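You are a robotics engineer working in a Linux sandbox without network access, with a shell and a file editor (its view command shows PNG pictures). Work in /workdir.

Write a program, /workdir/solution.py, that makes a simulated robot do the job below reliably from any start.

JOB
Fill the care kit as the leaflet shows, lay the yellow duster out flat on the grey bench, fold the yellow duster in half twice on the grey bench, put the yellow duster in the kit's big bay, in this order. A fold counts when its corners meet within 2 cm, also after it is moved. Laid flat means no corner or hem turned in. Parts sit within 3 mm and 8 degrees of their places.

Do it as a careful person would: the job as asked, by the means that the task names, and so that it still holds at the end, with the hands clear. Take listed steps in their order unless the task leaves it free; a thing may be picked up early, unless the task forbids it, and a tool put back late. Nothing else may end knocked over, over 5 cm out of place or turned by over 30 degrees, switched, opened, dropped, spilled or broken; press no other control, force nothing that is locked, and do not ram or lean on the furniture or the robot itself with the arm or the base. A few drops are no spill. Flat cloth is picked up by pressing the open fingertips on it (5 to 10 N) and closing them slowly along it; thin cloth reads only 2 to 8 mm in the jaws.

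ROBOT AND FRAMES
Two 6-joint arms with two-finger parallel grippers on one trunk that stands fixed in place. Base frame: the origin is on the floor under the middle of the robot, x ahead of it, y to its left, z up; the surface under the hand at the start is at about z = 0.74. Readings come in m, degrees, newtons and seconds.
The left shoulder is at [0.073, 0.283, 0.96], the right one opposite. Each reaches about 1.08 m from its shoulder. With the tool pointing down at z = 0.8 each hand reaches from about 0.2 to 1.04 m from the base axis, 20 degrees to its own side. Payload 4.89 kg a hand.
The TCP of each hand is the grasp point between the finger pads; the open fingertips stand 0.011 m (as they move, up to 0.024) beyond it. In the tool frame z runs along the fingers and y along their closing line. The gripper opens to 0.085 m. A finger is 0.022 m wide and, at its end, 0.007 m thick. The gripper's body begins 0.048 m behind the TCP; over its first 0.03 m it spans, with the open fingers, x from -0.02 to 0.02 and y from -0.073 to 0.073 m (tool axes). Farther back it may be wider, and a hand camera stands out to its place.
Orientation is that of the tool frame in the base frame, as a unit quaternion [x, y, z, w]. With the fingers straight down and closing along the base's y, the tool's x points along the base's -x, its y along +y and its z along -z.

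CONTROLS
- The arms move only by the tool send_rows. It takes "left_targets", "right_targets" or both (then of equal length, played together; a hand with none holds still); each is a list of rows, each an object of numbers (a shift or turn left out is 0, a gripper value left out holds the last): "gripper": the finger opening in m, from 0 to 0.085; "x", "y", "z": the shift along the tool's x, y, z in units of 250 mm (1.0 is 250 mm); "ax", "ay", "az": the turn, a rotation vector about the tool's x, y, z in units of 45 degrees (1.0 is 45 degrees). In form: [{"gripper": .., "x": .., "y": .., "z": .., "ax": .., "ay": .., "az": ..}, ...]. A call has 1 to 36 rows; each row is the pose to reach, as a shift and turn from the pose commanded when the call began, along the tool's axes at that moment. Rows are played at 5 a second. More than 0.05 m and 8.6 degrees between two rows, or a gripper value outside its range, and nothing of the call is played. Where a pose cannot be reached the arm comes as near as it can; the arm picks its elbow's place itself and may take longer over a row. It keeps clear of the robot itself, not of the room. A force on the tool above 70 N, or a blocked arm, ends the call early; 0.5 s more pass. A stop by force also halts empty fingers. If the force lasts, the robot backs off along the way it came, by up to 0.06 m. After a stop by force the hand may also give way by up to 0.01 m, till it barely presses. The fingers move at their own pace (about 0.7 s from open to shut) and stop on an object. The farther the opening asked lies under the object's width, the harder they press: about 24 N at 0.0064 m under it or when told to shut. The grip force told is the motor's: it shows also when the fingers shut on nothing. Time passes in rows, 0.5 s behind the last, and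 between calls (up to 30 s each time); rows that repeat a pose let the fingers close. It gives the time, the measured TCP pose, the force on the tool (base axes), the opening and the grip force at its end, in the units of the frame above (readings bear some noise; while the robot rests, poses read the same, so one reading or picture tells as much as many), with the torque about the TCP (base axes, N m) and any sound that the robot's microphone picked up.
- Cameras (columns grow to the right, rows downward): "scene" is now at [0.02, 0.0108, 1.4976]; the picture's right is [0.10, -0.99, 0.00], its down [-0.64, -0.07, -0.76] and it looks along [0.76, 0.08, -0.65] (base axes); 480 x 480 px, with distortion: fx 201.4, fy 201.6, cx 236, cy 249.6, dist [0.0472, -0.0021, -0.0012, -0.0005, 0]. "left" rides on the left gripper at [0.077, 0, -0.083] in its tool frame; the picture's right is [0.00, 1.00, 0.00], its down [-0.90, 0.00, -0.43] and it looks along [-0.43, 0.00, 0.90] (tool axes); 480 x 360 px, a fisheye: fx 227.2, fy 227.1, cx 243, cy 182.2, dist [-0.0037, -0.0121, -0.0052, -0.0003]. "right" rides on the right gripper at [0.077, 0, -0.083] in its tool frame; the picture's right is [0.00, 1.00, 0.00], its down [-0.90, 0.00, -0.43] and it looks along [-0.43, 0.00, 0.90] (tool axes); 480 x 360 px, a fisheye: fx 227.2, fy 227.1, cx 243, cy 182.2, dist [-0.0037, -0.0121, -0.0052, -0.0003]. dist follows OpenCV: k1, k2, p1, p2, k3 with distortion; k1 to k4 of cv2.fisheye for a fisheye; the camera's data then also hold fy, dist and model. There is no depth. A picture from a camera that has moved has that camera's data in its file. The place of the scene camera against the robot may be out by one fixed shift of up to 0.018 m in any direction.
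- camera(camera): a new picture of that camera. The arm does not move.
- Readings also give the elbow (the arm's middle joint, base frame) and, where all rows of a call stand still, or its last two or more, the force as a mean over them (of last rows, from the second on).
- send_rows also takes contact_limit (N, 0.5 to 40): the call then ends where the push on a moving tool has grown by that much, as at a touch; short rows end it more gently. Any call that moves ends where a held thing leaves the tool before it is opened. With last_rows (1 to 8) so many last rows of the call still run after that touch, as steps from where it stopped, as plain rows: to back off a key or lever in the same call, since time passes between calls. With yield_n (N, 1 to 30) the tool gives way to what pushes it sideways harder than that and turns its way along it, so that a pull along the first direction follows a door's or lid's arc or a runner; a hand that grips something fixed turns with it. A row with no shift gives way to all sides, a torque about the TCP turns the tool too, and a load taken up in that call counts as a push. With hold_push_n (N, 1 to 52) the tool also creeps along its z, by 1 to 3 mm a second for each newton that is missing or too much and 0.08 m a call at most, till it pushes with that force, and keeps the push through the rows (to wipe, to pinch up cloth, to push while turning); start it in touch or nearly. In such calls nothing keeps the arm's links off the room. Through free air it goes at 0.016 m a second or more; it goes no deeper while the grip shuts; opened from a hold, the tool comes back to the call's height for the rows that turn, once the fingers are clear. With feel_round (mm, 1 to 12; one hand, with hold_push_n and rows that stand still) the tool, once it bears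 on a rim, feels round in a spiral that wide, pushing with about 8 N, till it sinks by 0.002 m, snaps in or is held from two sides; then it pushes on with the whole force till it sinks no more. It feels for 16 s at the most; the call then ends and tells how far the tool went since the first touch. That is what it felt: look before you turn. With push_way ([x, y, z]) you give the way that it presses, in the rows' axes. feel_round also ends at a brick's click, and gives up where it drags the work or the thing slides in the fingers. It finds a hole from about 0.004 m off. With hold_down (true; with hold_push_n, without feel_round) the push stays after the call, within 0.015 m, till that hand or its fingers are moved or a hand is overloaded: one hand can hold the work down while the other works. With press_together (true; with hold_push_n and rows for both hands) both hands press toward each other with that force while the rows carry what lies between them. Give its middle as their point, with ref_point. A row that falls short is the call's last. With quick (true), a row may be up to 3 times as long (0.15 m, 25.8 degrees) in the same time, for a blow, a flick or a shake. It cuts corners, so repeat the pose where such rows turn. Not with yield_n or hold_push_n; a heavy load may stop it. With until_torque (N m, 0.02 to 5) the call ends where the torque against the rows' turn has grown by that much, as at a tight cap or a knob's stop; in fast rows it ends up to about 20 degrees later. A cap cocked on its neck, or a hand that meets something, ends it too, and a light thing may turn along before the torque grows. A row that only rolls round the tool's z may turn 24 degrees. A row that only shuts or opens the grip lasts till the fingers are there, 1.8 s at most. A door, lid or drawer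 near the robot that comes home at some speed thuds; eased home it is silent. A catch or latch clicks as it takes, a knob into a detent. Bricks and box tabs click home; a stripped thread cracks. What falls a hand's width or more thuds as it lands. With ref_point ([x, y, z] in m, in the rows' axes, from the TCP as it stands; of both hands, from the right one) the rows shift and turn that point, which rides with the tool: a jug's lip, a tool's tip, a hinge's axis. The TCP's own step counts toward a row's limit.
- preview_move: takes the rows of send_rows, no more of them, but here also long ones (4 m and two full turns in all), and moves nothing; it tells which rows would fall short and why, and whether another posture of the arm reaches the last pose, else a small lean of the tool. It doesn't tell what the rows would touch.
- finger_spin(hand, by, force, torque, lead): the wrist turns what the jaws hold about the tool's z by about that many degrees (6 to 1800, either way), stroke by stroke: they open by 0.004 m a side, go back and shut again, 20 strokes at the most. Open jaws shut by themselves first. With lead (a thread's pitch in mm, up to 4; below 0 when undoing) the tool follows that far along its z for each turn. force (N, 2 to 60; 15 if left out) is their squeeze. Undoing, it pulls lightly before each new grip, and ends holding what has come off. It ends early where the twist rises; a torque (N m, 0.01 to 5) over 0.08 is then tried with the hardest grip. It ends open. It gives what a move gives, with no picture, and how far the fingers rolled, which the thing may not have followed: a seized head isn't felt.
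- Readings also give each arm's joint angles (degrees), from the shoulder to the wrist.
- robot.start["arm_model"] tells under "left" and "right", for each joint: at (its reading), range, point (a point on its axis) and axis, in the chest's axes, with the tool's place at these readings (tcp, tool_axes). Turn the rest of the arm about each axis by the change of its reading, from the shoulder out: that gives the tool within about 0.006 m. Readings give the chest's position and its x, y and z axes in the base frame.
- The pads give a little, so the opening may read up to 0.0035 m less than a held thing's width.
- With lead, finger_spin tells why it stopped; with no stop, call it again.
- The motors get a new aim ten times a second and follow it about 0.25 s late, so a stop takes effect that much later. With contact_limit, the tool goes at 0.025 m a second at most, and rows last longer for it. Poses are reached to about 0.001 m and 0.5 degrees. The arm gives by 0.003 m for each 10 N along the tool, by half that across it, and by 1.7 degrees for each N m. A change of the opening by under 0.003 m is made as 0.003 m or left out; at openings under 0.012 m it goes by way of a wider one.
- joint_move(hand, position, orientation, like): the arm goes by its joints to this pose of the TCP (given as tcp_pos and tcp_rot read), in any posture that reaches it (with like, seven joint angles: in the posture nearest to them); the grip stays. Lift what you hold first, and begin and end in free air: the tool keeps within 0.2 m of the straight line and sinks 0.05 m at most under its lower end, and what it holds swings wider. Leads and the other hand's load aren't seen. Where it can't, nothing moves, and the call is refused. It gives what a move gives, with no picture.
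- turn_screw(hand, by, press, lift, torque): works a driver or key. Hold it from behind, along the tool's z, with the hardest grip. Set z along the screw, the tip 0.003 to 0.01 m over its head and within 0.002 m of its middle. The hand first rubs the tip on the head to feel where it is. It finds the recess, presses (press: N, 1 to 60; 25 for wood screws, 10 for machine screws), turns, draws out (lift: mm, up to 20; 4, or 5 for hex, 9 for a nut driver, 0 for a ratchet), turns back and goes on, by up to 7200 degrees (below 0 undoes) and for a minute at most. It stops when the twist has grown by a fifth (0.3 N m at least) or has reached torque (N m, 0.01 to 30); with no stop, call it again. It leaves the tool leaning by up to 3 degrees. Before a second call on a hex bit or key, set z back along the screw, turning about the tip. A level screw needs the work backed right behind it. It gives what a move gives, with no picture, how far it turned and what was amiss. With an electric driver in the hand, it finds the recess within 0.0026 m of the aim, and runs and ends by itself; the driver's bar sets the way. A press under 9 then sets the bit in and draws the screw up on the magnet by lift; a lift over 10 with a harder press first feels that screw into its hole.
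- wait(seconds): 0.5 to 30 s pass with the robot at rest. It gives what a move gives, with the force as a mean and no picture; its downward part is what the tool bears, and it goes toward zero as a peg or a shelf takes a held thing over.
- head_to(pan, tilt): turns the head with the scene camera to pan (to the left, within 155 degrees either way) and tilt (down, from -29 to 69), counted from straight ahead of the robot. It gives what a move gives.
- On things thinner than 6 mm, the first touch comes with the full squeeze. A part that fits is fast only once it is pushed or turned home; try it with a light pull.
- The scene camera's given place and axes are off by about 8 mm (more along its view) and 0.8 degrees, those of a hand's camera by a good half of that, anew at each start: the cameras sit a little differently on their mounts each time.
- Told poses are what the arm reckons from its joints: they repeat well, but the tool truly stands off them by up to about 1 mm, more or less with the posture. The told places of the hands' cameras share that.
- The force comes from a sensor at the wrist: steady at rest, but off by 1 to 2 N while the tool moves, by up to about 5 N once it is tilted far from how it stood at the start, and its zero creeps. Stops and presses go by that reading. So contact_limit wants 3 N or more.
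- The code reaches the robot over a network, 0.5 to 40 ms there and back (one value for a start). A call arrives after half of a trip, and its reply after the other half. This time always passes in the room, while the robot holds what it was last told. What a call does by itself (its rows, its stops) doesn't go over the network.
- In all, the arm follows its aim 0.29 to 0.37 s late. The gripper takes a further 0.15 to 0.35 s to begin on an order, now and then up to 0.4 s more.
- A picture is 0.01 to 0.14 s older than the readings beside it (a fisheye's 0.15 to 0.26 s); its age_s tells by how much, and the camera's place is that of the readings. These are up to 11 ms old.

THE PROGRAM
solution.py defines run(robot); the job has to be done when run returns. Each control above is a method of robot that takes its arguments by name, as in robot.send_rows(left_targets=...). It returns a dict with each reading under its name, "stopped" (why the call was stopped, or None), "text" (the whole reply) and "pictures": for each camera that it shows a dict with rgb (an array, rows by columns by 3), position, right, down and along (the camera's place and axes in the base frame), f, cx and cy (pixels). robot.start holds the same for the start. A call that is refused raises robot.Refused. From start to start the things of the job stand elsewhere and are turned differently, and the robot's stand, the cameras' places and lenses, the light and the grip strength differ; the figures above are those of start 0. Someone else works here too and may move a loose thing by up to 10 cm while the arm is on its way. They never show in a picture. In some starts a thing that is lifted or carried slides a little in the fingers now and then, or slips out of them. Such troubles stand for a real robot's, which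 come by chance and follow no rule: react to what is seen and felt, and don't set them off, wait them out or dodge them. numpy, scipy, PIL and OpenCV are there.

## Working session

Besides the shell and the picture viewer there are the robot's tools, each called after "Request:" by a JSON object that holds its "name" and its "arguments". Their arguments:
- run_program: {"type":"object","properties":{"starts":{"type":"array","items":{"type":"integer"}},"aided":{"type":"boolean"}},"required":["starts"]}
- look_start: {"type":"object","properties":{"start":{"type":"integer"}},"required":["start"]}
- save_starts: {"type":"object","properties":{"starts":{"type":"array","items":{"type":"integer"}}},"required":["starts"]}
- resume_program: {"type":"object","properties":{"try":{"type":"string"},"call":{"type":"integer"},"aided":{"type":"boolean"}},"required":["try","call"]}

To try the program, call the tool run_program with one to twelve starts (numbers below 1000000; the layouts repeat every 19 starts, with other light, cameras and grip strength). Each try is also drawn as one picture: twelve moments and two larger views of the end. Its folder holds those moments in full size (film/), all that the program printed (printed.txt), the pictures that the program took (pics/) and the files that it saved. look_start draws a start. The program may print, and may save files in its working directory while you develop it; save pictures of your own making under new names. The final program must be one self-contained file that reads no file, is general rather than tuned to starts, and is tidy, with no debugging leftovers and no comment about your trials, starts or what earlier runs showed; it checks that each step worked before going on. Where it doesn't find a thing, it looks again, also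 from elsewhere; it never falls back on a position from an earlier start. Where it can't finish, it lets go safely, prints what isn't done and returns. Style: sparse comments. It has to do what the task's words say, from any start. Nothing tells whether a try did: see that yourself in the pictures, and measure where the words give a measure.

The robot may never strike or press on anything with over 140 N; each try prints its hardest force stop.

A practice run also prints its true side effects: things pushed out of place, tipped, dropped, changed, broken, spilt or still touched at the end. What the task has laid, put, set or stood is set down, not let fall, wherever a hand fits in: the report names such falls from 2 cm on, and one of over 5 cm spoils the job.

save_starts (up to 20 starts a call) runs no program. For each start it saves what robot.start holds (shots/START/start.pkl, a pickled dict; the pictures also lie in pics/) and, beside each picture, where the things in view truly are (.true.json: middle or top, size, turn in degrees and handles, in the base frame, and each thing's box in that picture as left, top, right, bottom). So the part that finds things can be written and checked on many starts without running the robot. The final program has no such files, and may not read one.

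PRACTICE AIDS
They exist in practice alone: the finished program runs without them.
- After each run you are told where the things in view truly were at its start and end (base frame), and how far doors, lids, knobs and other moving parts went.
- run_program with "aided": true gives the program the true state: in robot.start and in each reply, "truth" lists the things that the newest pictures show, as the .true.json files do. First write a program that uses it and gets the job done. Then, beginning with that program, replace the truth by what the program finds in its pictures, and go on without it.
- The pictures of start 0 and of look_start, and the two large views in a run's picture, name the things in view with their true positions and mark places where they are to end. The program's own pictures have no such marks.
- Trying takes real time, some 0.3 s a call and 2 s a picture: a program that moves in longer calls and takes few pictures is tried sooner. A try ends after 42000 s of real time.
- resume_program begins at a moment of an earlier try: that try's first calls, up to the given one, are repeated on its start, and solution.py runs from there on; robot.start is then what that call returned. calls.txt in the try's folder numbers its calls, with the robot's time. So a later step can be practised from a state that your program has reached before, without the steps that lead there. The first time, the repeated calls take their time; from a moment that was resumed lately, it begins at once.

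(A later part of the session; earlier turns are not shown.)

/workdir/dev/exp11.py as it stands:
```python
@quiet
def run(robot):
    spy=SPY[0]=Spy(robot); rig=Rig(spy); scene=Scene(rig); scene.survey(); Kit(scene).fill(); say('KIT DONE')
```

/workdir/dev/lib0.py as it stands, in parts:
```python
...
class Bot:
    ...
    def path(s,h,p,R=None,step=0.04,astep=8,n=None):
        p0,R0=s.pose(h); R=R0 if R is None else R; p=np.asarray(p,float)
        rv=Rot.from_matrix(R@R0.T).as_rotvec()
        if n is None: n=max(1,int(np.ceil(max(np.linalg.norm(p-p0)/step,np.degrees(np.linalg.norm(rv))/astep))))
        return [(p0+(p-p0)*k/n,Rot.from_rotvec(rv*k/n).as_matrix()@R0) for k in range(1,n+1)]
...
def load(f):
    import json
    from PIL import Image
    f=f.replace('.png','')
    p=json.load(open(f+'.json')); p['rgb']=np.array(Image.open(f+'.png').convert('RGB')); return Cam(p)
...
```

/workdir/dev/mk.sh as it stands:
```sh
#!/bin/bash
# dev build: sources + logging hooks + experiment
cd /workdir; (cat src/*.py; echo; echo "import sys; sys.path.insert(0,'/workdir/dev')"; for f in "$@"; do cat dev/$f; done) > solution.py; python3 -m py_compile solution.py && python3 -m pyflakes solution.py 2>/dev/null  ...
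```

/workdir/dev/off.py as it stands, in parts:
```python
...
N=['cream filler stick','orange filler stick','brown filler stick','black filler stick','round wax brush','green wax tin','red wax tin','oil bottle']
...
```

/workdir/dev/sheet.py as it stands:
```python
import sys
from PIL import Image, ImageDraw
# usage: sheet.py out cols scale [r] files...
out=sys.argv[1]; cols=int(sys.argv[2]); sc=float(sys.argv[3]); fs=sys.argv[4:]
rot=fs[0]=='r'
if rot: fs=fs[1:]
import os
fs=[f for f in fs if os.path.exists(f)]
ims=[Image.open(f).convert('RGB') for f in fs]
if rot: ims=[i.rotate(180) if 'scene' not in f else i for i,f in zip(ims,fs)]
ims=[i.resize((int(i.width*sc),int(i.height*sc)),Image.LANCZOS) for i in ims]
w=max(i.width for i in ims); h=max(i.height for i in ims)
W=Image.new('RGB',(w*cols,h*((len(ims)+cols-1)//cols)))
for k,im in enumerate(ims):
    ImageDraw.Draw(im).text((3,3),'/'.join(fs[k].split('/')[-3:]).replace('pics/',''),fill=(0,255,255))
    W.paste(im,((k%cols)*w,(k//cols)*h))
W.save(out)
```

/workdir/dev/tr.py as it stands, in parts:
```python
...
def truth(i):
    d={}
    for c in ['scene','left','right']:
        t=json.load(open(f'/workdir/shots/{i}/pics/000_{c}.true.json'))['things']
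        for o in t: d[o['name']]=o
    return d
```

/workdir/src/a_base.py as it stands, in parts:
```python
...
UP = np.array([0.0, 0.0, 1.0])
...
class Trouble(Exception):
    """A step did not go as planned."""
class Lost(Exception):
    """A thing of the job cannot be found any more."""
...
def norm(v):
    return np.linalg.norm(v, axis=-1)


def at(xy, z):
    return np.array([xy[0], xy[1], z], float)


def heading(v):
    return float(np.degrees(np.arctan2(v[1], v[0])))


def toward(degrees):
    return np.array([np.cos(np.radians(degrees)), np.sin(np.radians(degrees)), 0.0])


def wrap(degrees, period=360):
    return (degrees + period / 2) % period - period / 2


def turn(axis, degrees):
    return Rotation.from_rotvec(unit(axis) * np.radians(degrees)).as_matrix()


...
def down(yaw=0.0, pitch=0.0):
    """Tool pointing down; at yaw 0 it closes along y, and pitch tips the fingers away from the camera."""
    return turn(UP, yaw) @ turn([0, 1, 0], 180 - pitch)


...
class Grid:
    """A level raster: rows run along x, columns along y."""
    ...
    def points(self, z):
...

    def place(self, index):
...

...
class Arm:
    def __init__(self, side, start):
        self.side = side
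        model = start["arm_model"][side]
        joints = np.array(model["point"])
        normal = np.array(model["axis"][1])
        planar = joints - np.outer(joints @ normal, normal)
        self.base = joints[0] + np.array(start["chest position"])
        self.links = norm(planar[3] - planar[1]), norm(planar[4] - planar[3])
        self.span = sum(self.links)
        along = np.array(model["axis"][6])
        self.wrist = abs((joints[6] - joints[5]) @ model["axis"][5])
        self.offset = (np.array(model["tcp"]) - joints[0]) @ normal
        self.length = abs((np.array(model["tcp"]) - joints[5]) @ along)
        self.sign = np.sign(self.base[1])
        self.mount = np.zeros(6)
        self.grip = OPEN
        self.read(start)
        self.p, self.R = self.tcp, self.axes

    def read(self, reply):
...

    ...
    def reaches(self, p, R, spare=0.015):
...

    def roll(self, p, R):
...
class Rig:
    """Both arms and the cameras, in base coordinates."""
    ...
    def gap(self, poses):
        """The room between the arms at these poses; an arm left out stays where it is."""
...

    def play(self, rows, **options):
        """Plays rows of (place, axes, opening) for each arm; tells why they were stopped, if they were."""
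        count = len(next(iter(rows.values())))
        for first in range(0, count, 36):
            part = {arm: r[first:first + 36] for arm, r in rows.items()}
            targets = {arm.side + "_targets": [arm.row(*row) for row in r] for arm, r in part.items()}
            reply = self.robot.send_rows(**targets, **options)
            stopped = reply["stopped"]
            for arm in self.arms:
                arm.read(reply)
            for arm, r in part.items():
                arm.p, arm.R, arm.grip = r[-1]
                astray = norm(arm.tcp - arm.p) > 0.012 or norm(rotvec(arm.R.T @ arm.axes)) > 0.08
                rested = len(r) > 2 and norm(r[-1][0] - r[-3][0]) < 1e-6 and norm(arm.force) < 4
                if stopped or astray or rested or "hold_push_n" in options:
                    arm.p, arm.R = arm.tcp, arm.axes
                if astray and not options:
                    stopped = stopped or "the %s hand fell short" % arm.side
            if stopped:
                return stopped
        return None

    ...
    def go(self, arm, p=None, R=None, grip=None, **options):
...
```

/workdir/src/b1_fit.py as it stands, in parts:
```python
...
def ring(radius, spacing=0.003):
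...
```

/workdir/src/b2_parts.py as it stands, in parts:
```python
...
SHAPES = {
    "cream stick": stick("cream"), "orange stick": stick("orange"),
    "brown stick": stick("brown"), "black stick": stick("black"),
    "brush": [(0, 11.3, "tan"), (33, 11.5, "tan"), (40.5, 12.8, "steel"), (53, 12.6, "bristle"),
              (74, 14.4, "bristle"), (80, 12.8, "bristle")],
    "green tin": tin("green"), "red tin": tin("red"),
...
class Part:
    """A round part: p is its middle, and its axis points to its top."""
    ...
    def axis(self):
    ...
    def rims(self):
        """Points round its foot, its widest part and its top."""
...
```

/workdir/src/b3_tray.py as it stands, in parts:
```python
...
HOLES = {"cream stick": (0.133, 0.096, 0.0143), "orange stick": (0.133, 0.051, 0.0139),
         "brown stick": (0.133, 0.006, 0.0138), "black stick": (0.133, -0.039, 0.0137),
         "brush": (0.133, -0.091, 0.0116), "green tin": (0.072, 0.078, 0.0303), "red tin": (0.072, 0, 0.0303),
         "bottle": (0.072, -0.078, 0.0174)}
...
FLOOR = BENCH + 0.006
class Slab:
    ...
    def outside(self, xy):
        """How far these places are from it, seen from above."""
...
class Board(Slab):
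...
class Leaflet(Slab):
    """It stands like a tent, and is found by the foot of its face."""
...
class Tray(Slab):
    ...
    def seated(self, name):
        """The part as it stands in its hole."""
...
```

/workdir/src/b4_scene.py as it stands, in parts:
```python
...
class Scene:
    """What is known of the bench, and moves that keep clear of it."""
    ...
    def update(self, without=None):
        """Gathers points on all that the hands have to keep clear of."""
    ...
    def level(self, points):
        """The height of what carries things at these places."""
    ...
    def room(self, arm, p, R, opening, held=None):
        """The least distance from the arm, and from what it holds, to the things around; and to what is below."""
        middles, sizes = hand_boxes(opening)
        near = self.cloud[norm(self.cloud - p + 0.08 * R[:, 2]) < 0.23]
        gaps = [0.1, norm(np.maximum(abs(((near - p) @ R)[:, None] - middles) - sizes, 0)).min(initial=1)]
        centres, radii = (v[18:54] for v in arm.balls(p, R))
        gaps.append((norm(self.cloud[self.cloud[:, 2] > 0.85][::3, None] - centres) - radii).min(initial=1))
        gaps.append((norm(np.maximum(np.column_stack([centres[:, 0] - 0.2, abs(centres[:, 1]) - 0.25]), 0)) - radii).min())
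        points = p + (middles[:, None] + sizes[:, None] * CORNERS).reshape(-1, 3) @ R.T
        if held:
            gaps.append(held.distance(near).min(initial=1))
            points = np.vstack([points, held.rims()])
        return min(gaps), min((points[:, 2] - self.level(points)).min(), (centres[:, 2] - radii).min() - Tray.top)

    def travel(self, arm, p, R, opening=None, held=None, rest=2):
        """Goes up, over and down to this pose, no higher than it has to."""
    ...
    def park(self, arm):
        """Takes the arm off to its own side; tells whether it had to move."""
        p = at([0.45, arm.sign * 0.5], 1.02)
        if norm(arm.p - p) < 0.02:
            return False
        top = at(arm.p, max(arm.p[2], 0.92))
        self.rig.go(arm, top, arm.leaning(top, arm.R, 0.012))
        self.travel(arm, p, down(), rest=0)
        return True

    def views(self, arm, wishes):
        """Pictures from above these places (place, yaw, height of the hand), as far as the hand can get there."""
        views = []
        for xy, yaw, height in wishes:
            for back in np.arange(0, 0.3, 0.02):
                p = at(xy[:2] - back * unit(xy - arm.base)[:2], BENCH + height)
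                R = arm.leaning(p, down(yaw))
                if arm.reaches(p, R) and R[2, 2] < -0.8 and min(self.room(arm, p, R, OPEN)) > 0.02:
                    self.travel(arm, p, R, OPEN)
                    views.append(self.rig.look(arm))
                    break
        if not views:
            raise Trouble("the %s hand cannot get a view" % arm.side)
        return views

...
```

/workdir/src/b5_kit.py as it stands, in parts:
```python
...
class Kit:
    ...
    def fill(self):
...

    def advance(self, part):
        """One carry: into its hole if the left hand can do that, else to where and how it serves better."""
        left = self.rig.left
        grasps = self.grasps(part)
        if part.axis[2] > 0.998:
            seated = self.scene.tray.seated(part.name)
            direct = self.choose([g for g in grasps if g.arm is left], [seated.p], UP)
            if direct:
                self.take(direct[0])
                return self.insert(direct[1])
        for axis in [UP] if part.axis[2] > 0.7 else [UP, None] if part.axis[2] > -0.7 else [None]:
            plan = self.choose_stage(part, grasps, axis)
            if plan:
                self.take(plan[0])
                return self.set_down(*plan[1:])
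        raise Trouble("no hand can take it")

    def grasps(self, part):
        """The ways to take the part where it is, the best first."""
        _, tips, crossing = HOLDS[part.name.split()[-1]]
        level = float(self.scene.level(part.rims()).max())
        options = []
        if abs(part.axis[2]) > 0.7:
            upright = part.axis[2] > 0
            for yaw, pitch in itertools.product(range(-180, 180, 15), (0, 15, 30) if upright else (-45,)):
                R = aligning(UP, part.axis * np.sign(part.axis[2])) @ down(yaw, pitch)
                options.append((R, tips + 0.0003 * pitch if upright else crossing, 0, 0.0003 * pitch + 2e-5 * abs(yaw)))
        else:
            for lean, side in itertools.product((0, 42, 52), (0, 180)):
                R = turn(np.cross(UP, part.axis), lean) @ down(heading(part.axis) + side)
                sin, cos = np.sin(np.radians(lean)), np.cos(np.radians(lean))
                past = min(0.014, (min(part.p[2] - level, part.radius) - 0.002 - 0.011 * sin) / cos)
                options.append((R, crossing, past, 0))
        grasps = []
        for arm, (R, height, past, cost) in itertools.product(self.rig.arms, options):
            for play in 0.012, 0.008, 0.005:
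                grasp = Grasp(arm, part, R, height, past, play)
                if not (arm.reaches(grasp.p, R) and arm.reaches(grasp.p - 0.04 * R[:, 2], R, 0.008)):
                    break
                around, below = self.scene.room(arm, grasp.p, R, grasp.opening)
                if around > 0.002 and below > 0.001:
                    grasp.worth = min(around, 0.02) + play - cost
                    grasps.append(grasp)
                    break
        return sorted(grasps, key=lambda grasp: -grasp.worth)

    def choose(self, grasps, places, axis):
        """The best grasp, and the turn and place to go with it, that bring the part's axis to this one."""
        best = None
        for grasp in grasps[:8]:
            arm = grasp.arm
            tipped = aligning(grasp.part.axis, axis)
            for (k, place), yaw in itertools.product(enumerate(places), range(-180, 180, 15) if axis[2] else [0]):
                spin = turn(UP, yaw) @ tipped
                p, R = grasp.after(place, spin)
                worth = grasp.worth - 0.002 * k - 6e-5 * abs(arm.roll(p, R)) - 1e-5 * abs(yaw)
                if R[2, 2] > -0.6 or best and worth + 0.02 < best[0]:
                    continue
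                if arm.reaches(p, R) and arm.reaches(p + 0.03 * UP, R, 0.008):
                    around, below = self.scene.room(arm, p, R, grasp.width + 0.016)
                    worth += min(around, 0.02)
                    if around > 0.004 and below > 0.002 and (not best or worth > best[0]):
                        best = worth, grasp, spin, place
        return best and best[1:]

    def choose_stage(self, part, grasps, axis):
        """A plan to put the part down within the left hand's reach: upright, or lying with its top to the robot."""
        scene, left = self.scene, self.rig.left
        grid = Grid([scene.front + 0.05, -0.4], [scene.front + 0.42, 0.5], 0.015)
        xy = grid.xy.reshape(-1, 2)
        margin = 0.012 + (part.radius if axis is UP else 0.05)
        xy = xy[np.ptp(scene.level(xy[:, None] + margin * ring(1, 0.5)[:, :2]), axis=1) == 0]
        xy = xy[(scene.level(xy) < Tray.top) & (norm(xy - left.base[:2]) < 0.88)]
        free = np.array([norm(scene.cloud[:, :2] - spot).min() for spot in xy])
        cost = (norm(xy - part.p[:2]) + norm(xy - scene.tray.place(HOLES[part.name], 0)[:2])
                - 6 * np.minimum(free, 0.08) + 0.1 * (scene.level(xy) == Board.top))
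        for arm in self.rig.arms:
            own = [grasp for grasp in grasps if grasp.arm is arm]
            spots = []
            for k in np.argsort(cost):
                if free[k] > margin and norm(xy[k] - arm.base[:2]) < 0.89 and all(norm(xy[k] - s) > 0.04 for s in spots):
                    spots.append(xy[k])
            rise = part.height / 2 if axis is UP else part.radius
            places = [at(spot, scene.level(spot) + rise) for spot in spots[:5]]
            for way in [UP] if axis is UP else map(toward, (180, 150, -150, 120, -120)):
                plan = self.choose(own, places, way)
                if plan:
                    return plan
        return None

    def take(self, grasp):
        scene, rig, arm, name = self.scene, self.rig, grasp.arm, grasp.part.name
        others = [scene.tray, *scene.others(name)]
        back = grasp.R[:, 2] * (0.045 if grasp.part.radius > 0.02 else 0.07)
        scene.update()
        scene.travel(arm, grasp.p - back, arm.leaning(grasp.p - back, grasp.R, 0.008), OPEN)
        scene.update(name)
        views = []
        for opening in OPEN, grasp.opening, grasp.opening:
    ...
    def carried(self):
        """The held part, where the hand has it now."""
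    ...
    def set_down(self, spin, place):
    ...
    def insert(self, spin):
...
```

```bash
cd /workdir && head -8 runs/026_start21/log.txt | cut -c1-600; tail -n +3 runs/026_start21/log.txt | cut -c1-130 | awk '{$1=$1};1' | sed -E 's/^0\.[0-9]+ //' | uniq -c | head -70
```

```text
dict_keys(['stopped', 'text', 'every row is in reach', 'truth', 'pictures']) every row is in reach
0.8 -35
     0.45 every row is in reach
     0.55 every row is in reach
     0.65 every row is in reach
     0.75 every row is in reach
     0.85 every row is in reach
     0.9 every row is in reach
      6 every row is in reach
      1 -45
      6 every row is in reach
      1 -52
      6 every row is in reach
      1 -58
      6 every row is in reach
      1 -64
      6 every row is in reach
      1 -70
      1 left hand would fall short: row 2 (row 2: the arm would meet the robot's body; short by 0.006 m and 1.0 degrees; no clea
      5 every row is in reach
      1 -35
      6 every row is in reach
      1 -45
      6 every row is in reach
      1 -52
      6 every row is in reach
      1 -58
      6 every row is in reach
      1 -64
      6 every row is in reach
      1 -70
      6 every row is in reach
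      1 1.08 -35
      4 every row is in reach
      1 left hand would fall short: row 1 (row 1: joint 3 at its end (1 is at the shoulder); short by 0.005 m and 0.0 degrees; a
      1 left hand would fall short: row 1, 2 (row 1: joint 3 at its end (1 is at the shoulder); short by 0.052 m and 2.0 degrees;
      1 1.08 -45
      4 every row is in reach
      1 left hand would fall short: row 1 (row 1: joint 3 at its end (1 is at the shoulder); short by 0.005 m and 0.0 degrees; a
      1 left hand would fall short: row 1, 2 (row 1: joint 3 at its end (1 is at the shoulder); short by 0.052 m and 2.0 degrees;
      1 1.08 -52
      4 every row is in reach
      1 left hand would fall short: row 1 (row 1: joint 3 at its end (1 is at the shoulder); short by 0.005 m and 0.0 degrees; a
      1 left hand would fall short: row 1, 2 (row 1: joint 3 at its end (1 is at the shoulder); short by 0.052 m and 2.0 degrees;
      1 1.08 -58
      4 every row is in reach
      1 left hand would fall short: row 1 (row 1: joint 3 at its end (1 is at the shoulder); short by 0.005 m and 0.0 degrees; a
      1 left hand would fall short: row 1, 2 (row 1: joint 3 at its end (1 is at the shoulder); short by 0.052 m and 2.0 degrees;
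      1 1.08 -64
      4 every row is in reach
      1 left hand would fall short: row 1 (row 1: joint 3 at its end (1 is at the shoulder); short by 0.005 m and 0.0 degrees; a
      1 left hand would fall short: row 1, 2 (row 1: joint 3 at its end (1 is at the shoulder); short by 0.052 m and 2.0 degrees;
      1 1.08 -70
      4 every row is in reach
      1 left hand would fall short: row 1 (row 1: joint 3 at its end (1 is at the shoulder); short by 0.005 m and 0.0 degrees; n
      1 left hand would fall short: row 1, 2 (row 1: joint 3 at its end (1 is at the shoulder); short by 0.052 m and 2.0 degrees;
```

```bash
cd /workdir && python3 - <<'E'
s=open('src/b4_scene.py').read()
s=s.replace("""        gaps.append((norm(np.maximum(np.column_stack([centres[:, 0] - 0.2, abs(centres[:, 1]) - 0.25]), 0)) - radii).min())
""","")
open('src/b4_scene.py','w').write(s)
E
cat dev/tr.py; python3 - <<'E'
import sys; sys.path.insert(0,'/workdir/dev')
from tr import truth
t=truth(0)
for k,v in t.items(): print(k,{a:b for a,b in v.items() if a not in('name','box')})
E
cat > dev/plan.py <<'E'
from off import *
import time
class Mock:
    def __init__(s,i): s.start=pickle.load(open(f'/workdir/shots/{i}/start.pkl','rb')); s.t=0
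def mock(i):
    rig=Rig(Mock(i)); T=truth(i); sc=Scene(rig); rig.t=0; rig.mingap=1
    def play(rows,**o):
        for arm,r in rows.items():
            for p,R,g in r:
                if not arm.reaches(p,R,0.002): print('   !! unreachable',arm.side,p,round(arm.roll(p,R))); break
            arm.p,arm.R,arm.grip=r[-1]; arm.tcp,arm.axes=arm.p,arm.R; arm.width=arm.grip+0.005; arm.force=np.zeros(3)
        rig.mingap=min(rig.mingap,rig.gap({}))
        rig.t+=len(r)/5+.5
    rig.play=play; rig.look=lambda arm:None; rig.settle=lambda *a:None
    b=T['grey bench']; b=b.get('top') or b.get('centre'); sc.front=b[0]-.34
    sc.tray=Tray([b[0]-.14,b[1]+.325],0)
    t=T['polish parts board']; sc.board=Board(t['centre'],t['yaw']+90)
    t=T['care kit leaflet']; sc.leaflet=Leaflet(t['centre'],t['yaw']+90)
    for k,n in enumerate(SHAPES):
        if N[k] not in T: print('no truth',n); continue
        t=T[N[k]]; ax=UP
        if t['tilt']>80: ax=toward(180 if i==12 else 30)
        elif t['tilt']>2: ax=turn([1,1,0],t['tilt'])@UP
        sc.parts[n]=Part(n,t['centre'],ax)
    c=T['yellow duster']['centre']; g=Grid(np.array(c)-.09,np.array(c)+.09,.01); sc.duster=np.vstack([g.points(z).reshape(-1,3) for z in(.77,.81)]); sc.update()
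    return sc
Part.settle=lambda s,*a,**k:setattr(s,'mark',1) or 1
Part.likeness=lambda s,*a,**k:[1]
Kit.follow_tray=lambda s,*a:0
def lower(s,depth,limit=0):
    arm=s.held.arm; z=s.carried().rims()[:,2].min(); floor=FLOOR if s.scene.tray.outside(s.carried().p)==0 else s.scene.level(s.carried().p)
    s.rig.go(arm,arm.p-min(depth,z-floor)*UP); return depth>z-floor
Kit.lower=lower
def ang(R): return 'y%.0f l%.0f'%(wrap(heading(R[:,1])-90),np.degrees(np.arccos(-R[2,2])))
def hook(cls,name,before):
    f=getattr(cls,name)
    def g(self,*a,**k): before(self,*a,**k); return f(self,*a,**k)
    setattr(cls,name,g)
hook(Kit,'take',lambda s,g:print('  %s %s %s o%.0f w%.0f'%(g.part.name,g.arm.side[0],ang(g.R),g.opening*1000,g.worth*1000),end=' '))
hook(Kit,'set_down',lambda s,spin,place:print('-> SET',place.round(2),ang(spin@s.held.R)))
hook(Kit,'insert',lambda s,spin:print('-> IN',ang(spin@s.held.R)))
def seek(s,n,l): raise Lost(n)
Kit.seek=seek
if __name__=='__main__':
  for i in map(int,sys.argv[1:]):
    t=time.time(); sc=mock(i); print('== layout',i)
    try: Kit(sc).fill()
    except Lost as e: print('LOST',e)
    print('  sim %.0f cpu %.0f mingap %.3f'%(sc.rig.t,time.time()-t,sc.rig.mingap))
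E
cd dev; python3 plan.py 2
```

```text
import json,numpy as np
def truth(i):
    d={}
    for c in ['scene','left','right']:
        t=json.load(open(f'/workdir/shots/{i}/pics/000_{c}.true.json'))['things']
        for o in t: d[o['name']]=o
    return d
green wax tin {'centre': [0.777, -0.27, 0.766], 'size': [0.05, 0.05, 0.036], 'yaw': -60.0, 'tilt': 0, 'foot_top_z': [0.748, 0.784]}
red wax tin {'centre': [0.543, -0.267, 0.763], 'size': [0.05, 0.05, 0.036], 'yaw': 161.0, 'tilt': 14, 'foot_top_z': [0.738, 0.788]}
oil bottle {'centre': [0.93, -0.247, 0.757], 'size': [0.034, 0.034, 0.084], 'yaw': -87.0, 'tilt': 90, 'foot_top_z': [0.737, 0.776]}
cream filler stick {'centre': [0.602, -0.271, 0.783], 'size': [0.016, 0.016, 0.07], 'yaw': -89.0, 'tilt': 0, 'foot_top_z': [0.748, 0.818]}
orange filler stick {'centre': [0.621, -0.216, 0.783], 'size': [0.016, 0.016, 0.07], 'yaw': -89.0, 'tilt': 0, 'foot_top_z': [0.748, 0.818]}
brown filler stick {'centre': [0.704, -0.144, 0.783], 'size': [0.016, 0.016, 0.07], 'yaw': -89.0, 'tilt': 0, 'foot_top_z': [0.748, 0.818]}
black filler stick {'centre': [0.696, -0.206, 0.783], 'size': [0.016, 0.016, 0.07], 'yaw': -89.0, 'tilt': 0, 'foot_top_z': [0.748, 0.818]}
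round wax brush {'centre': [0.75, -0.182, 0.788], 'size': [0.029, 0.029, 0.08], 'yaw': -178.0, 'tilt': 0, 'foot_top_z': [0.748, 0.828]}
yellow duster {'centre': [0.71, 0.117, 0.761], 'corners': [[0.641, 0.046, 0.741], [0.799, 0.079, 0.741], [0.785, 0.159, 0.741], [0.68, 0.21, 0.741]], 'top_z': 0.81, 'own_corners': [[0.76, 0.178, 0.741], [0.799, 0.079, 0.741], [0.659, 0.146, 0.762], [0.68, 0.21, 0.741]], 'lies_open': 0.2}
grey bench {'top': [0.845, 0.11, 0.74], 'size': [1.28, 0.68], 'yaw': -90.0}
kit's big bay {'top': [0.644, 0.435, 0.746], 'size': [0.224, 0.192], 'yaw': -90.0}
polish parts board {'centre': [0.706, -0.206, 0.744], 'size': [0.21, 0.3, 0.008], 'yaw': -89.0, 'tilt': 0, 'foot_top_z': [0.74, 0.748]}
care kit tray {'centre': [0.705, 0.435, 0.751], 'size': [0.24, 0.33, 0.022], 'yaw': -90.0, 'tilt': 0, 'foot_top_z': [0.74, 0.762]}
== layout 2
  cream stick l y-75 l15 o40 w26 -> IN y15 l15
  orange stick l y0 l0 o40 w32 -> IN y60 l0
  brown stick l y45 l0 o40 w31 -> IN y60 l0
  black stick l y0 l0 o40 w32 -> IN y60 l0
  brush l y0 l30 o53 w23 -> IN y45 l30
  green tin l y0 l0 o74 w32 -> IN y15 l0
  red tin l y-1 l12 o74 w28 red tin: the arms are in each other's way
LOST red tin
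  sim 135 cpu 2 mingap 0.076
```

```bash
cd /workdir && sed -i 's/p = at(\[0.45, arm.sign \* 0.5\], 1.02)/p = at([0.42, arm.sign * 0.68], 1.02)/' src/b4_scene.py && cd dev && (python3 plan.py 0 1 2 3 4 5 6 7 8 > /tmp/p1.txt 2>&1 & python3 plan.py 9 10 11 12 13 14 15 16 17 18 > /tmp/p2.txt 2>&1; wait); cat /tmp/p1.txt /tmp/p2.txt | grep -v "stick l .*IN"
```

```text
Traceback (most recent call last):
  File "/workdir/dev/plan.py", line 46, in <module>
    t=time.time(); sc=mock(i); print('== layout',i)
                      ~~~~^^^
  File "/workdir/dev/plan.py", line 18, in mock
    t=T['care kit leaflet']; sc.leaflet=Leaflet(t['centre'],t['yaw']+90)
      ~^^^^^^^^^^^^^^^^^^^^
KeyError: 'care kit leaflet'
Traceback (most recent call last):
  File "/workdir/dev/plan.py", line 46, in <module>
    t=time.time(); sc=mock(i); print('== layout',i)
                      ~~~~^^^
  File "/workdir/dev/plan.py", line 18, in mock
    t=T['care kit leaflet']; sc.leaflet=Leaflet(t['centre'],t['yaw']+90)
      ~^^^^^^^^^^^^^^^^^^^^
KeyError: 'care kit leaflet'
```

```bash
cd /workdir/dev && sed -i "s/t=T\['care kit leaflet'\];/t=T.get('care kit leaflet') or dict(centre=[b[0]+.16,b[1]+.03],yaw=-90);/" plan.py && (python3 plan.py 0 1 2 3 4 5 6 7 8 > /tmp/p1.txt 2>&1 & python3 plan.py 9 10 11 12 13 14 15 16 17 18 > /tmp/p2.txt 2>&1; wait); cat /tmp/p1.txt /tmp/p2.txt | grep -v "stick l .*IN"
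```

```text
== layout 0
  brush l y0 l15 o53 w28 -> IN y45 l15
  green tin l y-15 l30 o74 w23 -> IN y15 l30
  red tin l y-1 l11 o74 w28 -> SET [ 0.57 -0.06  0.76] y-30 l15
  red tin l y0 l0 o74 w32 -> IN y0 l0
  bottle r y-150 l0 o58 w32 -> SET [ 0.57 -0.04  0.76] y-0 l0
  bottle l y-0 l42 o58 w32 -> SET [ 0.57 -0.04  0.78] y-30 l48
   !! unreachable left [ 0.5981 -0.0562  0.8112] 0
  bottle l y0 l0 o58 w32 -> IN y0 l0
  sim 240 cpu 3 mingap 0.186
Traceback (most recent call last):
  File "/workdir/dev/plan.py", line 46, in <module>
    t=time.time(); sc=mock(i); print('== layout',i)
                      ~~~~^^^
  File "/workdir/dev/plan.py", line 17, in mock
    t=T['polish parts board']; sc.board=Board(t['centre'],t['yaw']+90)
      ~^^^^^^^^^^^^^^^^^^^^^^
KeyError: 'polish parts board'
/workdir/dev/plan.py:34: RuntimeWarning: invalid value encountered in arccos
  def ang(R): return 'y%.0f l%.0f'%(wrap(heading(R[:,1])-90),np.degrees(np.arccos(-R[2,2])))
== layout 9
  brush l y0 l15 o53 w28 -> IN y45 l15
  green tin r y60 l0 o74 w31 -> SET [0.78 0.09 0.76] y30 l0
  green tin l y30 l0 o74 w31 -> IN y15 l0
  red tin l y0 l0 o74 w32 -> IN y0 l0
  bottle l y-45 l30 o58 w22 -> IN y-15 l30
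  sim 214 cpu 3 mingap 0.049
== layout 10
  brush r y-150 l0 o53 w32 -> SET [0.68 0.14 0.75] y-0 l0
  brush l y180 l42 o53 w32 -> SET [0.68 0.14 0.78] y-15 l48
  brush l y0 l0 o53 w32 -> IN y-45 l0
  green tin l y-30 l15 o74 w27 -> IN y15 l15
  red tin l y-1 l14 o74 w32 -> SET [0.55 0.12 0.76] y-45 l0
  red tin l y-60 l0 o74 w31 -> IN y0 l0
  bottle l y0 l0 o58 w32 -> IN y0 l0
  sim 249 cpu 4 mingap 0.092
== layout 11
  brush l y-30 l30 o53 w22 -> IN y-60 l30
  green tin r y-1 l13 o74 w32 -> SET [0.76 0.09 0.76] y30 l0
  green tin l y15 l0 o74 w32 -> IN y15 l0
  red tin l y-1 l11 o74 w28 -> SET [ 0.54 -0.2   0.76] y-45 l15
  red tin l y0 l0 o74 w32 -> IN y0 l0
  bottle l y-30 l30 o58 w22 -> IN y-15 l30
  sim 218 cpu 3 mingap 0.054
== layout 12
  brush l y-15 l30 o53 w23 -> IN y45 l30
  green tin l y-30 l30 o74 w22 -> IN y15 l30
  red tin l y0 l0 o74 w32 -> IN y0 l0
  bottle l y-0 l52 o58 w32 -> SET [ 0.6  -0.07  0.78] y-15 l38
  bottle l y0 l0 o58 w32 -> IN y0 l0
  sim 200 cpu 3 mingap 0.091
== layout 13
  brush l y0 l15 o53 w28 -> IN y45 l15
  green tin r y-1 l17 o74 w32 -> SET [ 0.78 -0.09  0.76] y15 l0
  green tin l y0 l0 o74 w32 -> IN y15 l0
  red tin l y-1 l11 o74 w28 -> SET [ 0.56 -0.13  0.76] y-30 l15
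  red tin l y0 l0 o74 w32 -> IN y0 l0
  bottle l y-15 l30 o58 w23 -> IN y0 l30
  sim 219 cpu 3 mingap 0.123
== layout 14
  brush l y-15 l30 o53 w23 -> IN y45 l30
  green tin l y-15 l30 o74 w23 -> IN y15 l30
  red tin l y0 l15 o74 w28 -> IN y30 l15
  bottle l y0 l15 o58 w28 -> IN y0 l15
  sim 188 cpu 2 mingap 0.147
== layout 15
  brush l y0 l0 o53 w32 -> IN y45 l0
  green tin l y0 l15 o74 w28 -> IN y15 l15
  red tin l y0 l0 o74 w32 -> IN y0 l0
  bottle r y-150 l0 o58 w32 -> SET [0.74 0.11 0.76] y-0 l0
  bottle l y-0 l0 o58 w32 -> SET [0.74 0.11 0.76] y-0 l0
  bottle l y-0 l0 o58 w32 -> SET [0.74 0.11 0.76] y-0 l0
  bottle l y-0 l0 o58 w32 -> SET [0.74 0.11 0.76] y-0 l0
  bottle l y-0 l0 o58 w32 -> SET [0.74 0.11 0.76] y-0 l0
  bottle l y-0 l0 o58 w32 -> SET [0.74 0.11 0.76] y-0 l0
  bottle l y-0 l0 o58 w32 -> SET [0.74 0.11 0.76] y-0 l0
  bottle l y-0 l0 o58 w32 -> SET [0.74 0.11 0.76] y-0 l0
  bottle l y-0 l0 o58 w32 -> SET [0.74 0.11 0.76] y-0 l0
  bottle l y-0 l0 o58 w32 -> SET [0.74 0.11 0.76] y-0 l0
  bottle l y-0 l0 o58 w32 -> SET [0.74 0.11 0.76] y-0 l0
  bottle l y-0 l0 o58 w32 -> SET [0.74 0.11 0.76] y-0 l0
  bottle l y-0 l0 o58 w32 -> SET [0.74 0.11 0.76] y-0 l0
  bottle l y-0 l0 o58 w32 -> SET [0.74 0.11 0.76] y-0 l0
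Traceback (most recent call last):
  File "/workdir/dev/plan.py", line 47, in <module>
    try: Kit(sc).fill()
         ~~~~~~~~~~~~^^
  File "<string>", line 943, in fill
  File "<string>", line 1000, in bring_home
off.Trouble: the bottle is not in the kit
```

```bash
cd /workdir && python3 - <<'E'
s=open('src/b5_kit.py').read()
old=s[s.index("    def advance(self, part):"):s.index("    def grasps(self, part):")]
new='''    def advance(self, part):
        """One carry: into its hole if the left hand can do that, else to where and how it serves better."""
        direct = part.axis[2] > 0.998 and self.choose_direct(part)
        if direct:
            self.take(direct[0])
            return self.insert(direct[1])
        for upright in [True] if part.axis[2] > 0.7 else [True, False] if part.axis[2] > -0.7 else [False]:
            plan = self.choose_stage(part, upright)
            if plan:
                self.take(plan[0])
                return self.set_down(*plan[1:])
        raise Trouble("no hand can take it")

'''
s=s.replace(old,new)
s=s.replace("    def grasps(self, part):","    def grasps(self, part, arms):").replace("itertools.product(self.rig.arms, options)","itertools.product(arms, options)")
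s=s.replace("""                if arm.reaches(p, R) and arm.reaches(p + 0.03 * UP, R, 0.008):""","""                if all(arm.reaches(p + shift, R, 0.008) for shift in (0, 0.03 * UP, -0.04 * R[:, 2])):""")
old=s[s.index("    def choose_stage(self"):s.index("    def take(self, grasp):")]
new='''    def choose_direct(self, part):
        return self.choose(self.grasps(part, [self.rig.left]), [self.scene.tray.seated(part.name).p], UP)

    def choose_stage(self, part, upright):
        """A plan to put the part down, upright or lying, where the next carry will work."""
        scene, left = self.scene, self.rig.left
        xy = Grid([scene.front + 0.05, -0.4], [scene.front + 0.42, 0.5], 0.015).xy.reshape(-1, 2)
        margin = 0.012 + (part.radius if upright else 0.05)
        xy = xy[np.ptp(scene.level(xy[:, None] + margin * ring(1, 0.5)[:, :2]), axis=1) == 0]
        xy = xy[(scene.level(xy) < Tray.top) & (norm(xy - left.base[:2]) < 0.88)]
        free = np.array([norm(scene.cloud[:, :2] - spot).min() for spot in xy])
        cost = (norm(xy - part.p[:2]) + norm(xy - scene.tray.place(HOLES[part.name], 0)[:2])
                - 6 * np.minimum(free, 0.08) + 0.1 * (scene.level(xy) == Board.top))
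        spots = []
        for k in np.argsort(cost):
            if free[k] > margin and all(norm(xy[k] - spot[:2]) > 0.045 for spot in spots):
                spots.append(at(xy[k], scene.level(xy[k])))
        grasps = [self.grasps(part, [arm]) for arm in self.rig.arms]
        ways = [UP] if upright else [toward(way) for way in (90, -90, 135, -135, 180, 45, -45)]
        for spot, way, own in itertools.product(spots[:12], ways, grasps):
            standing = spot + UP * part.height / 2
            later = Part(part.name, standing if upright else spot + UP * part.radius, way)
            plan = self.choose(own, [later.p], way)
            if plan and (self.choose_direct(later) if upright else
                         any(self.choose(self.grasps(later, [arm]), [standing], UP) for arm in self.rig.arms)):
                return plan
        return None

'''
s=s.replace(old,new)
s=s.replace('''    def choose(self, grasps, places, axis):
        """The best grasp, and the turn and place to go with it, that bring the part's axis to this one."""''','''    def choose(self, grasps, place, axis):
        """The best grasp, and the turn to go with it, that bring the part to this place and axis."""''')
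s=s.replace("for (k, place), yaw in itertools.product(enumerate(places), range(-180, 180, 15) if axis[2] else [0]):","for yaw in range(-180, 180, 15) if axis[2] else [0]:")
s=s.replace("grasp.worth - 0.002 * k - 6e-5","grasp.worth - 6e-5")
s=s.replace("[self.scene.tray.seated(part.name).p], UP","self.scene.tray.seated(part.name).p, UP").replace("[later.p], way","later.p, way").replace("[standing], UP","standing, UP")
open('src/b5_kit.py','w').write(s)
s=open('dev/plan.py').read()
s=s.replace("t=T['polish parts board'];","t=T.get('polish parts board') or dict(centre=[b[0]-.15,b[1]-.32],yaw=-90);").replace("np.arccos(-R[2,2])","np.arccos(min(1,-R[2,2]))")
open('dev/plan.py','w').write(s)
E
grep -n "def aligning" -A3 src/b5_kit.py; cd dev;  (python3 plan.py 0 1 2 3 4 5 6 7 8 > /tmp/p1.txt 2>&1 & python3 plan.py 10 12 15 16 17 18 > /tmp/p2.txt 2>&1; wait); cat /tmp/p1.txt /tmp/p2.txt | grep -v " l .*IN"
```

```text
10:def aligning(a, b):
11-    """The least turn that takes direction a to b."""
12-    return turn(np.cross(a, b), heading([a @ b, norm(np.cross(a, b))]))
13-
== layout 0
  red tin l y-1 l11 o74 w28 -> SET [ 0.62 -0.06  0.76] y-60 l15
  bottle r y-150 l0 o58 w32 -> SET [ 0.64 -0.04  0.76] y90 l0
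  bottle l y-90 l42 o58 w32 -> SET [0.75 0.27 0.78] y-15 l48
  sim 242 cpu 3 mingap 0.186
== layout 1
  bottle r y30 l0 o58 w32 -> SET [0.82 0.05 0.76] y90 l0
  bottle l y-90 l42 o58 w26 -> SET [0.82 0.05 0.78] y75 l48
  sim 222 cpu 3 mingap 0.213
== layout 2
  red tin l y-1 l12 o74 w28 -> SET [0.62 0.17 0.76] y-15 l15
  sim 200 cpu 3 mingap 0.094
== layout 3
  green tin r y0 l0 o74 w32 -> SET [0.7  0.2  0.76] y30 l0
  sim 215 cpu 3 mingap 0.177
== layout 4
  green tin r y-1 l13 o74 w32 -> SET [ 0.72 -0.15  0.76] y15 l0
  sim 207 cpu 2 mingap 0.079
== layout 5
  sim 186 cpu 2 mingap 0.128
== layout 6
  brush r y0 l0 o53 w32 -> SET [0.78 0.09 0.78] y30 l0
  green tin r y-1 l15 o74 w32 -> SET [0.76 0.11 0.76] y30 l0
  bottle r y0 l0 o58 w32 -> SET [0.77 0.11 0.78] y30 l0
  sim 269 cpu 3 mingap 0.147
== layout 7
cream stick: the arms are in each other's way
LOST cream stick
  sim 16 cpu 0 mingap 0.009
== layout 8
  green tin r y0 l0 o74 w32 -> SET [0.76 0.05 0.76] y30 l0
  sim 208 cpu 2 mingap 0.073
== layout 10
  brush r y30 l0 o53 w32 -> SET [0.68 0.14 0.75] y90 l0
  brush l y90 l42 o53 w19 -> SET [0.68 0.14 0.78] y-15 l48
  red tin l y-1 l14 o74 w32 -> SET [0.55 0.12 0.76] y-45 l0
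  sim 243 cpu 3 mingap 0.092
== layout 12
  bottle l y-0 l52 o58 w32 -> SET [ 0.6  -0.07  0.78] y-0 l38
  sim 200 cpu 2 mingap 0.091
== layout 15
  bottle r y30 l0 o58 w32 -> SET [0.74 0.11 0.76] y90 l0
  bottle l y-90 l42 o58 w27 -> SET [0.74 0.11 0.78] y-90 l48
  sim 225 cpu 3 mingap 0.175
== layout 16
cream stick: the arms are in each other's way
LOST cream stick
  sim 15 cpu 0 mingap 0.004
== layout 17
  black stick r y0 l0 o40 w32 -> SET [0.76 0.09 0.78] y30 l0
  brush r y-30 l0 o53 w31 -> SET [0.84 0.03 0.78] y15 l0
  green tin r y60 l0 o74 w31 -> SET [0.69 0.17 0.76] y30 l0
  bottle r y0 l0 o58 w32 -> SET [0.78 0.08 0.78] y30 l0
  sim 285 cpu 4 mingap 0.049
== layout 18
  green tin r y-15 l0 o74 w32 -> SET [ 0.81 -0.04  0.76] y15 l0
  red tin l y-2 l19 o74 w32 -> SET [ 0.6  -0.06  0.76] y-30 l0
  sim 220 cpu 3 mingap 0.188
```

```bash
cd /workdir && python3 - <<'E'
s=open('src/a_base.py').read()
s=s.replace("""        self.mount = np.zeros(6)
""","""        self.parked = at([0.42, self.sign * 0.68], 1.02), down()
        self.mount = np.zeros(6)
""")
s=s.replace('''    def play(self, rows, **options):''','''    def allows(self, arm, p, R, spare=0.008):
        """Whether the arm can take this pose while the other one is parked."""
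        other = self.other(arm)
        return arm.reaches(p, R, spare) and self.gap({arm: (p, R), other: other.parked}) > 0.08

    def play(self, rows, **options):''')
open('src/a_base.py','w').write(s)
s=open('src/b4_scene.py').read()
s=s.replace("""        p = at([0.42, arm.sign * 0.68], 1.02)
        if norm(arm.p - p) < 0.02:""","""        if norm(arm.p - arm.parked[0]) < 0.02:""").replace("self.travel(arm, p, down(), rest=0)","self.travel(arm, *arm.parked, rest=0)")
s=s.replace("if arm.reaches(p, R) and R[2, 2] < -0.8","if self.rig.allows(arm, p, R) and R[2, 2] < -0.8")
open('src/b4_scene.py','w').write(s)
s=open('src/b5_kit.py').read()
s=s.replace("arm.reaches(grasp.p - 0.04 * R[:, 2], R, 0.008)):","self.rig.allows(arm, grasp.p - 0.04 * R[:, 2], R)):")
s=s.replace("if all(arm.reaches(p + shift, R, 0.008) for shift in (0, 0.03 * UP, -0.04 * R[:, 2])):","if arm.reaches(p + 0.03 * UP, R, 0.008) and self.rig.allows(arm, p - 0.04 * R[:, 2], R):")
open('src/b5_kit.py','w').write(s)
E
cd dev;  (python3 plan.py 7 16 2 > /tmp/p1.txt 2>&1 & python3 plan.py 17 9 11 > /tmp/p2.txt 2>&1; wait); cat /tmp/p1.txt /tmp/p2.txt | grep -v " l .*IN"; cd ..; dev/mk.sh kitlog.py exp11.py
```

```text
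== layout 7
  sim 188 cpu 2 mingap 0.091
== layout 16
  brush r y30 l0 o53 w24 -> SET [0.74 0.05 0.75] y135 l0
  brush l y135 l42 o53 w32 -> SET [0.74 0.05 0.78] y-15 l48
  green tin r y0 l0 o74 w32 -> SET [0.65 0.06 0.76] y30 l0
  bottle r y0 l0 o58 w32 -> SET [0.68 0.06 0.78] y30 l0
  sim 282 cpu 4 mingap 0.095
== layout 2
  red tin l y-1 l12 o74 w28 -> SET [0.62 0.17 0.76] y-15 l15
  sim 200 cpu 3 mingap 0.094
== layout 17
  black stick r y0 l0 o40 w32 -> SET [0.76 0.09 0.78] y30 l0
  brush r y-30 l0 o53 w31 -> SET [0.84 0.03 0.78] y15 l0
  green tin r y60 l0 o74 w31 -> SET [0.69 0.17 0.76] y30 l0
  bottle r y0 l0 o58 w32 -> SET [0.78 0.08 0.78] y30 l0
  sim 285 cpu 4 mingap 0.049
== layout 9
  green tin r y60 l0 o74 w31 -> SET [0.78 0.09 0.76] y30 l0
  sim 214 cpu 3 mingap 0.129
== layout 11
  green tin r y-1 l13 o74 w32 -> SET [0.76 0.09 0.76] y30 l0
  red tin l y-1 l11 o74 w28 -> SET [ 0.54 -0.2   0.76] y-45 l15
  sim 218 cpu 3 mingap 0.054
```

Request:
{"name": "run_program", "arguments": {"starts": [21], "aided": true}}

```text
start 21: the program ran to its end; ended at 25 s after 13 calls; force stops 0; side effects: none; picture: runs/027_start21/film.png
truly, at the start (base frame, m): green wax tin middle [0.511, -0.24, 0.766], turned 22.0 degrees; red wax tin middle [0.444, -0.337, 0.764], turned 176.0 degrees; oil bottle middle [0.732, -0.236, 0.79], turned -5.0 degrees; cream filler stick middle [0.514, -0.383, 0.783], turned -76.0 degrees; orange filler stick middle [0.52, -0.326, 0.783], turned -76.0 degrees; brown filler stick middle [0.586, -0.238, 0.783], turned -76.0 degrees; black filler stick middle [0.591, -0.3, 0.783], turned -76.0 degrees; round wax brush middle [0.699, -0.319, 0.788], turned 16.0 degrees; yellow duster middle [0.604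, -0.014, 0.762], its own corners [[0.658, 0.052, 0.741], [0.701, -0.037, 0.741], [0.585, 0.015, 0.797], [0.57, 0.09, 0.741]], 20% lying open; grey bench top [0.745, 0.01, 0.74], turned -90.0 degrees; kit's big bay top [0.544, 0.335, 0.746], turned -90.0 degrees; care kit tray middle [0.605, 0.335, 0.751], turned -90.0 degrees; polish parts board middle [0.601, -0.298, 0.744], turned -76.0 degrees; care kit leaflet middle [0.915, 0.045, 0.873], turned -95.0 degrees
truly, at the end (base frame, m): green wax tin middle [0.511, -0.24, 0.766], turned 22.0 degrees; red wax tin middle [0.444, -0.337, 0.764], turned 176.0 degrees; oil bottle middle [0.732, -0.236, 0.79], turned -5.0 degrees; cream filler stick middle [0.514, -0.383, 0.783], turned -76.0 degrees; orange filler stick middle [0.52, -0.326, 0.783], turned -76.0 degrees; brown filler stick middle [0.586, -0.238, 0.783], turned -76.0 degrees; black filler stick middle [0.591, -0.3, 0.783], turned -76.0 degrees; round wax brush middle [0.699, -0.319, 0.788], turned 16.0 degrees; yellow duster middle [0.604, -0.014, 0.762], its own corners [[0.658, 0.052, 0.741], [0.701, -0.037, 0.741], [0.585, 0.015, 0.797], [0.57, 0.09, 0.741]], 20% lying open; grey bench top [0.745, 0.01, 0.74], turned -90.0 degrees; kit's big bay top [0.544, 0.335, 0.746], turned -90.0 degrees; polish parts board middle [0.601, -0.298, 0.744], turned -76.0 degrees; care kit tray middle [0.605, 0.335, 0.751], turned -90.0 degrees
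```

```bash
cd /workdir && cat runs/027_start21/log.txt | cut -c1-360 | head -40; cat runs/027_start21/calls.txt | tail -4 | cut -c1-200
```

```text
   [13] send_rows: the left forearm leant on something, up to 56 N | hardest press of base, trunk or arm so far: 39 N | stops so far: 1 | stopped in row 14 (left hand): the arm was blocked (forearm on something outside); the commanded pose is now the measured one
Traceback (most recent call last):
  File "/workdir/dev/dbg.py", line 7, in run
    try: f(robot)
         ~^^^^^^^
  File "solution.py", line 1269, in run
    spy=SPY[0]=Spy(robot); rig=Rig(spy); scene=Scene(rig); scene.survey(); Kit(scene).fill(); say('KIT DONE')
                                                           ~~~~~~~~~~~~^^
  File "solution.py", line 1251, in g
    r=f(self,*a,**k)
  File "solution.py", line 786, in survey
    self.park(left)
    ~~~~~~~~~^^^^^^
  File "solution.py", line 881, in park
    self.travel(arm, *arm.parked, rest=0)
    ~~~~~~~~~~~^^^^^^^^^^^^^^^^^^^^^^^^^^
  File "solution.py", line 873, in travel
    self.rig.move({arm: [ends[0], (*ends[1], opening), (p, R)]}, speed=0.13 if held else 0.22, rest=rest)
    ~~~~~~~~~~~~~^^^^^^^^^^^^^^^^^^^^^^^^^^^^^^^^^^^^^^^^^^^^^^^^^^^^^^^^^^^^^^^^^^^^^^^^^^^^^^^^^^^^^^^^
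  File "solution.py", line 360, in move
    raise Trouble(stopped)
<run_path>.Trouble: stopped in row 14 (left hand): the arm was blocked (forearm on something outside); the commanded pose is now the measured one
10 19.3 s send_rows
11 19.3 s camera
12 22.3 s send_rows
13 25.5 s send_rows
```

View /workdir/runs/027_start21/film.png

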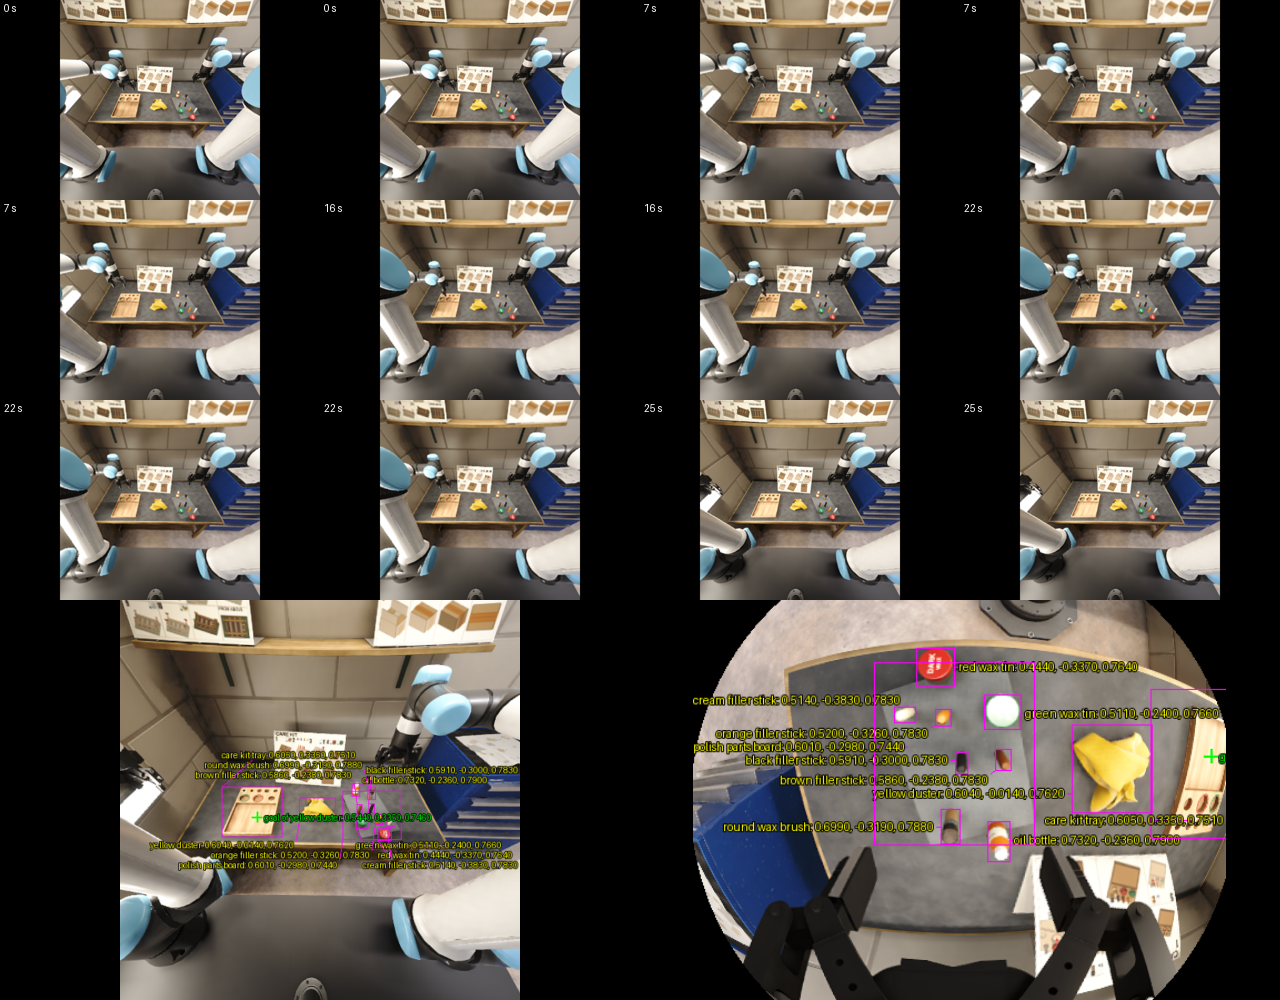

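```bash
cd /workdir && python3 dev/sheet.py dev/a.png 3 1.3 shots/16/pics/000_scene.png shots/12/pics/000_scene.png shots/7/pics/000_scene.png shots/16/pics/000_left.png shots/12/pics/000_left.png  shots/16/pics/000_right.png
```

```text
(no output)
```

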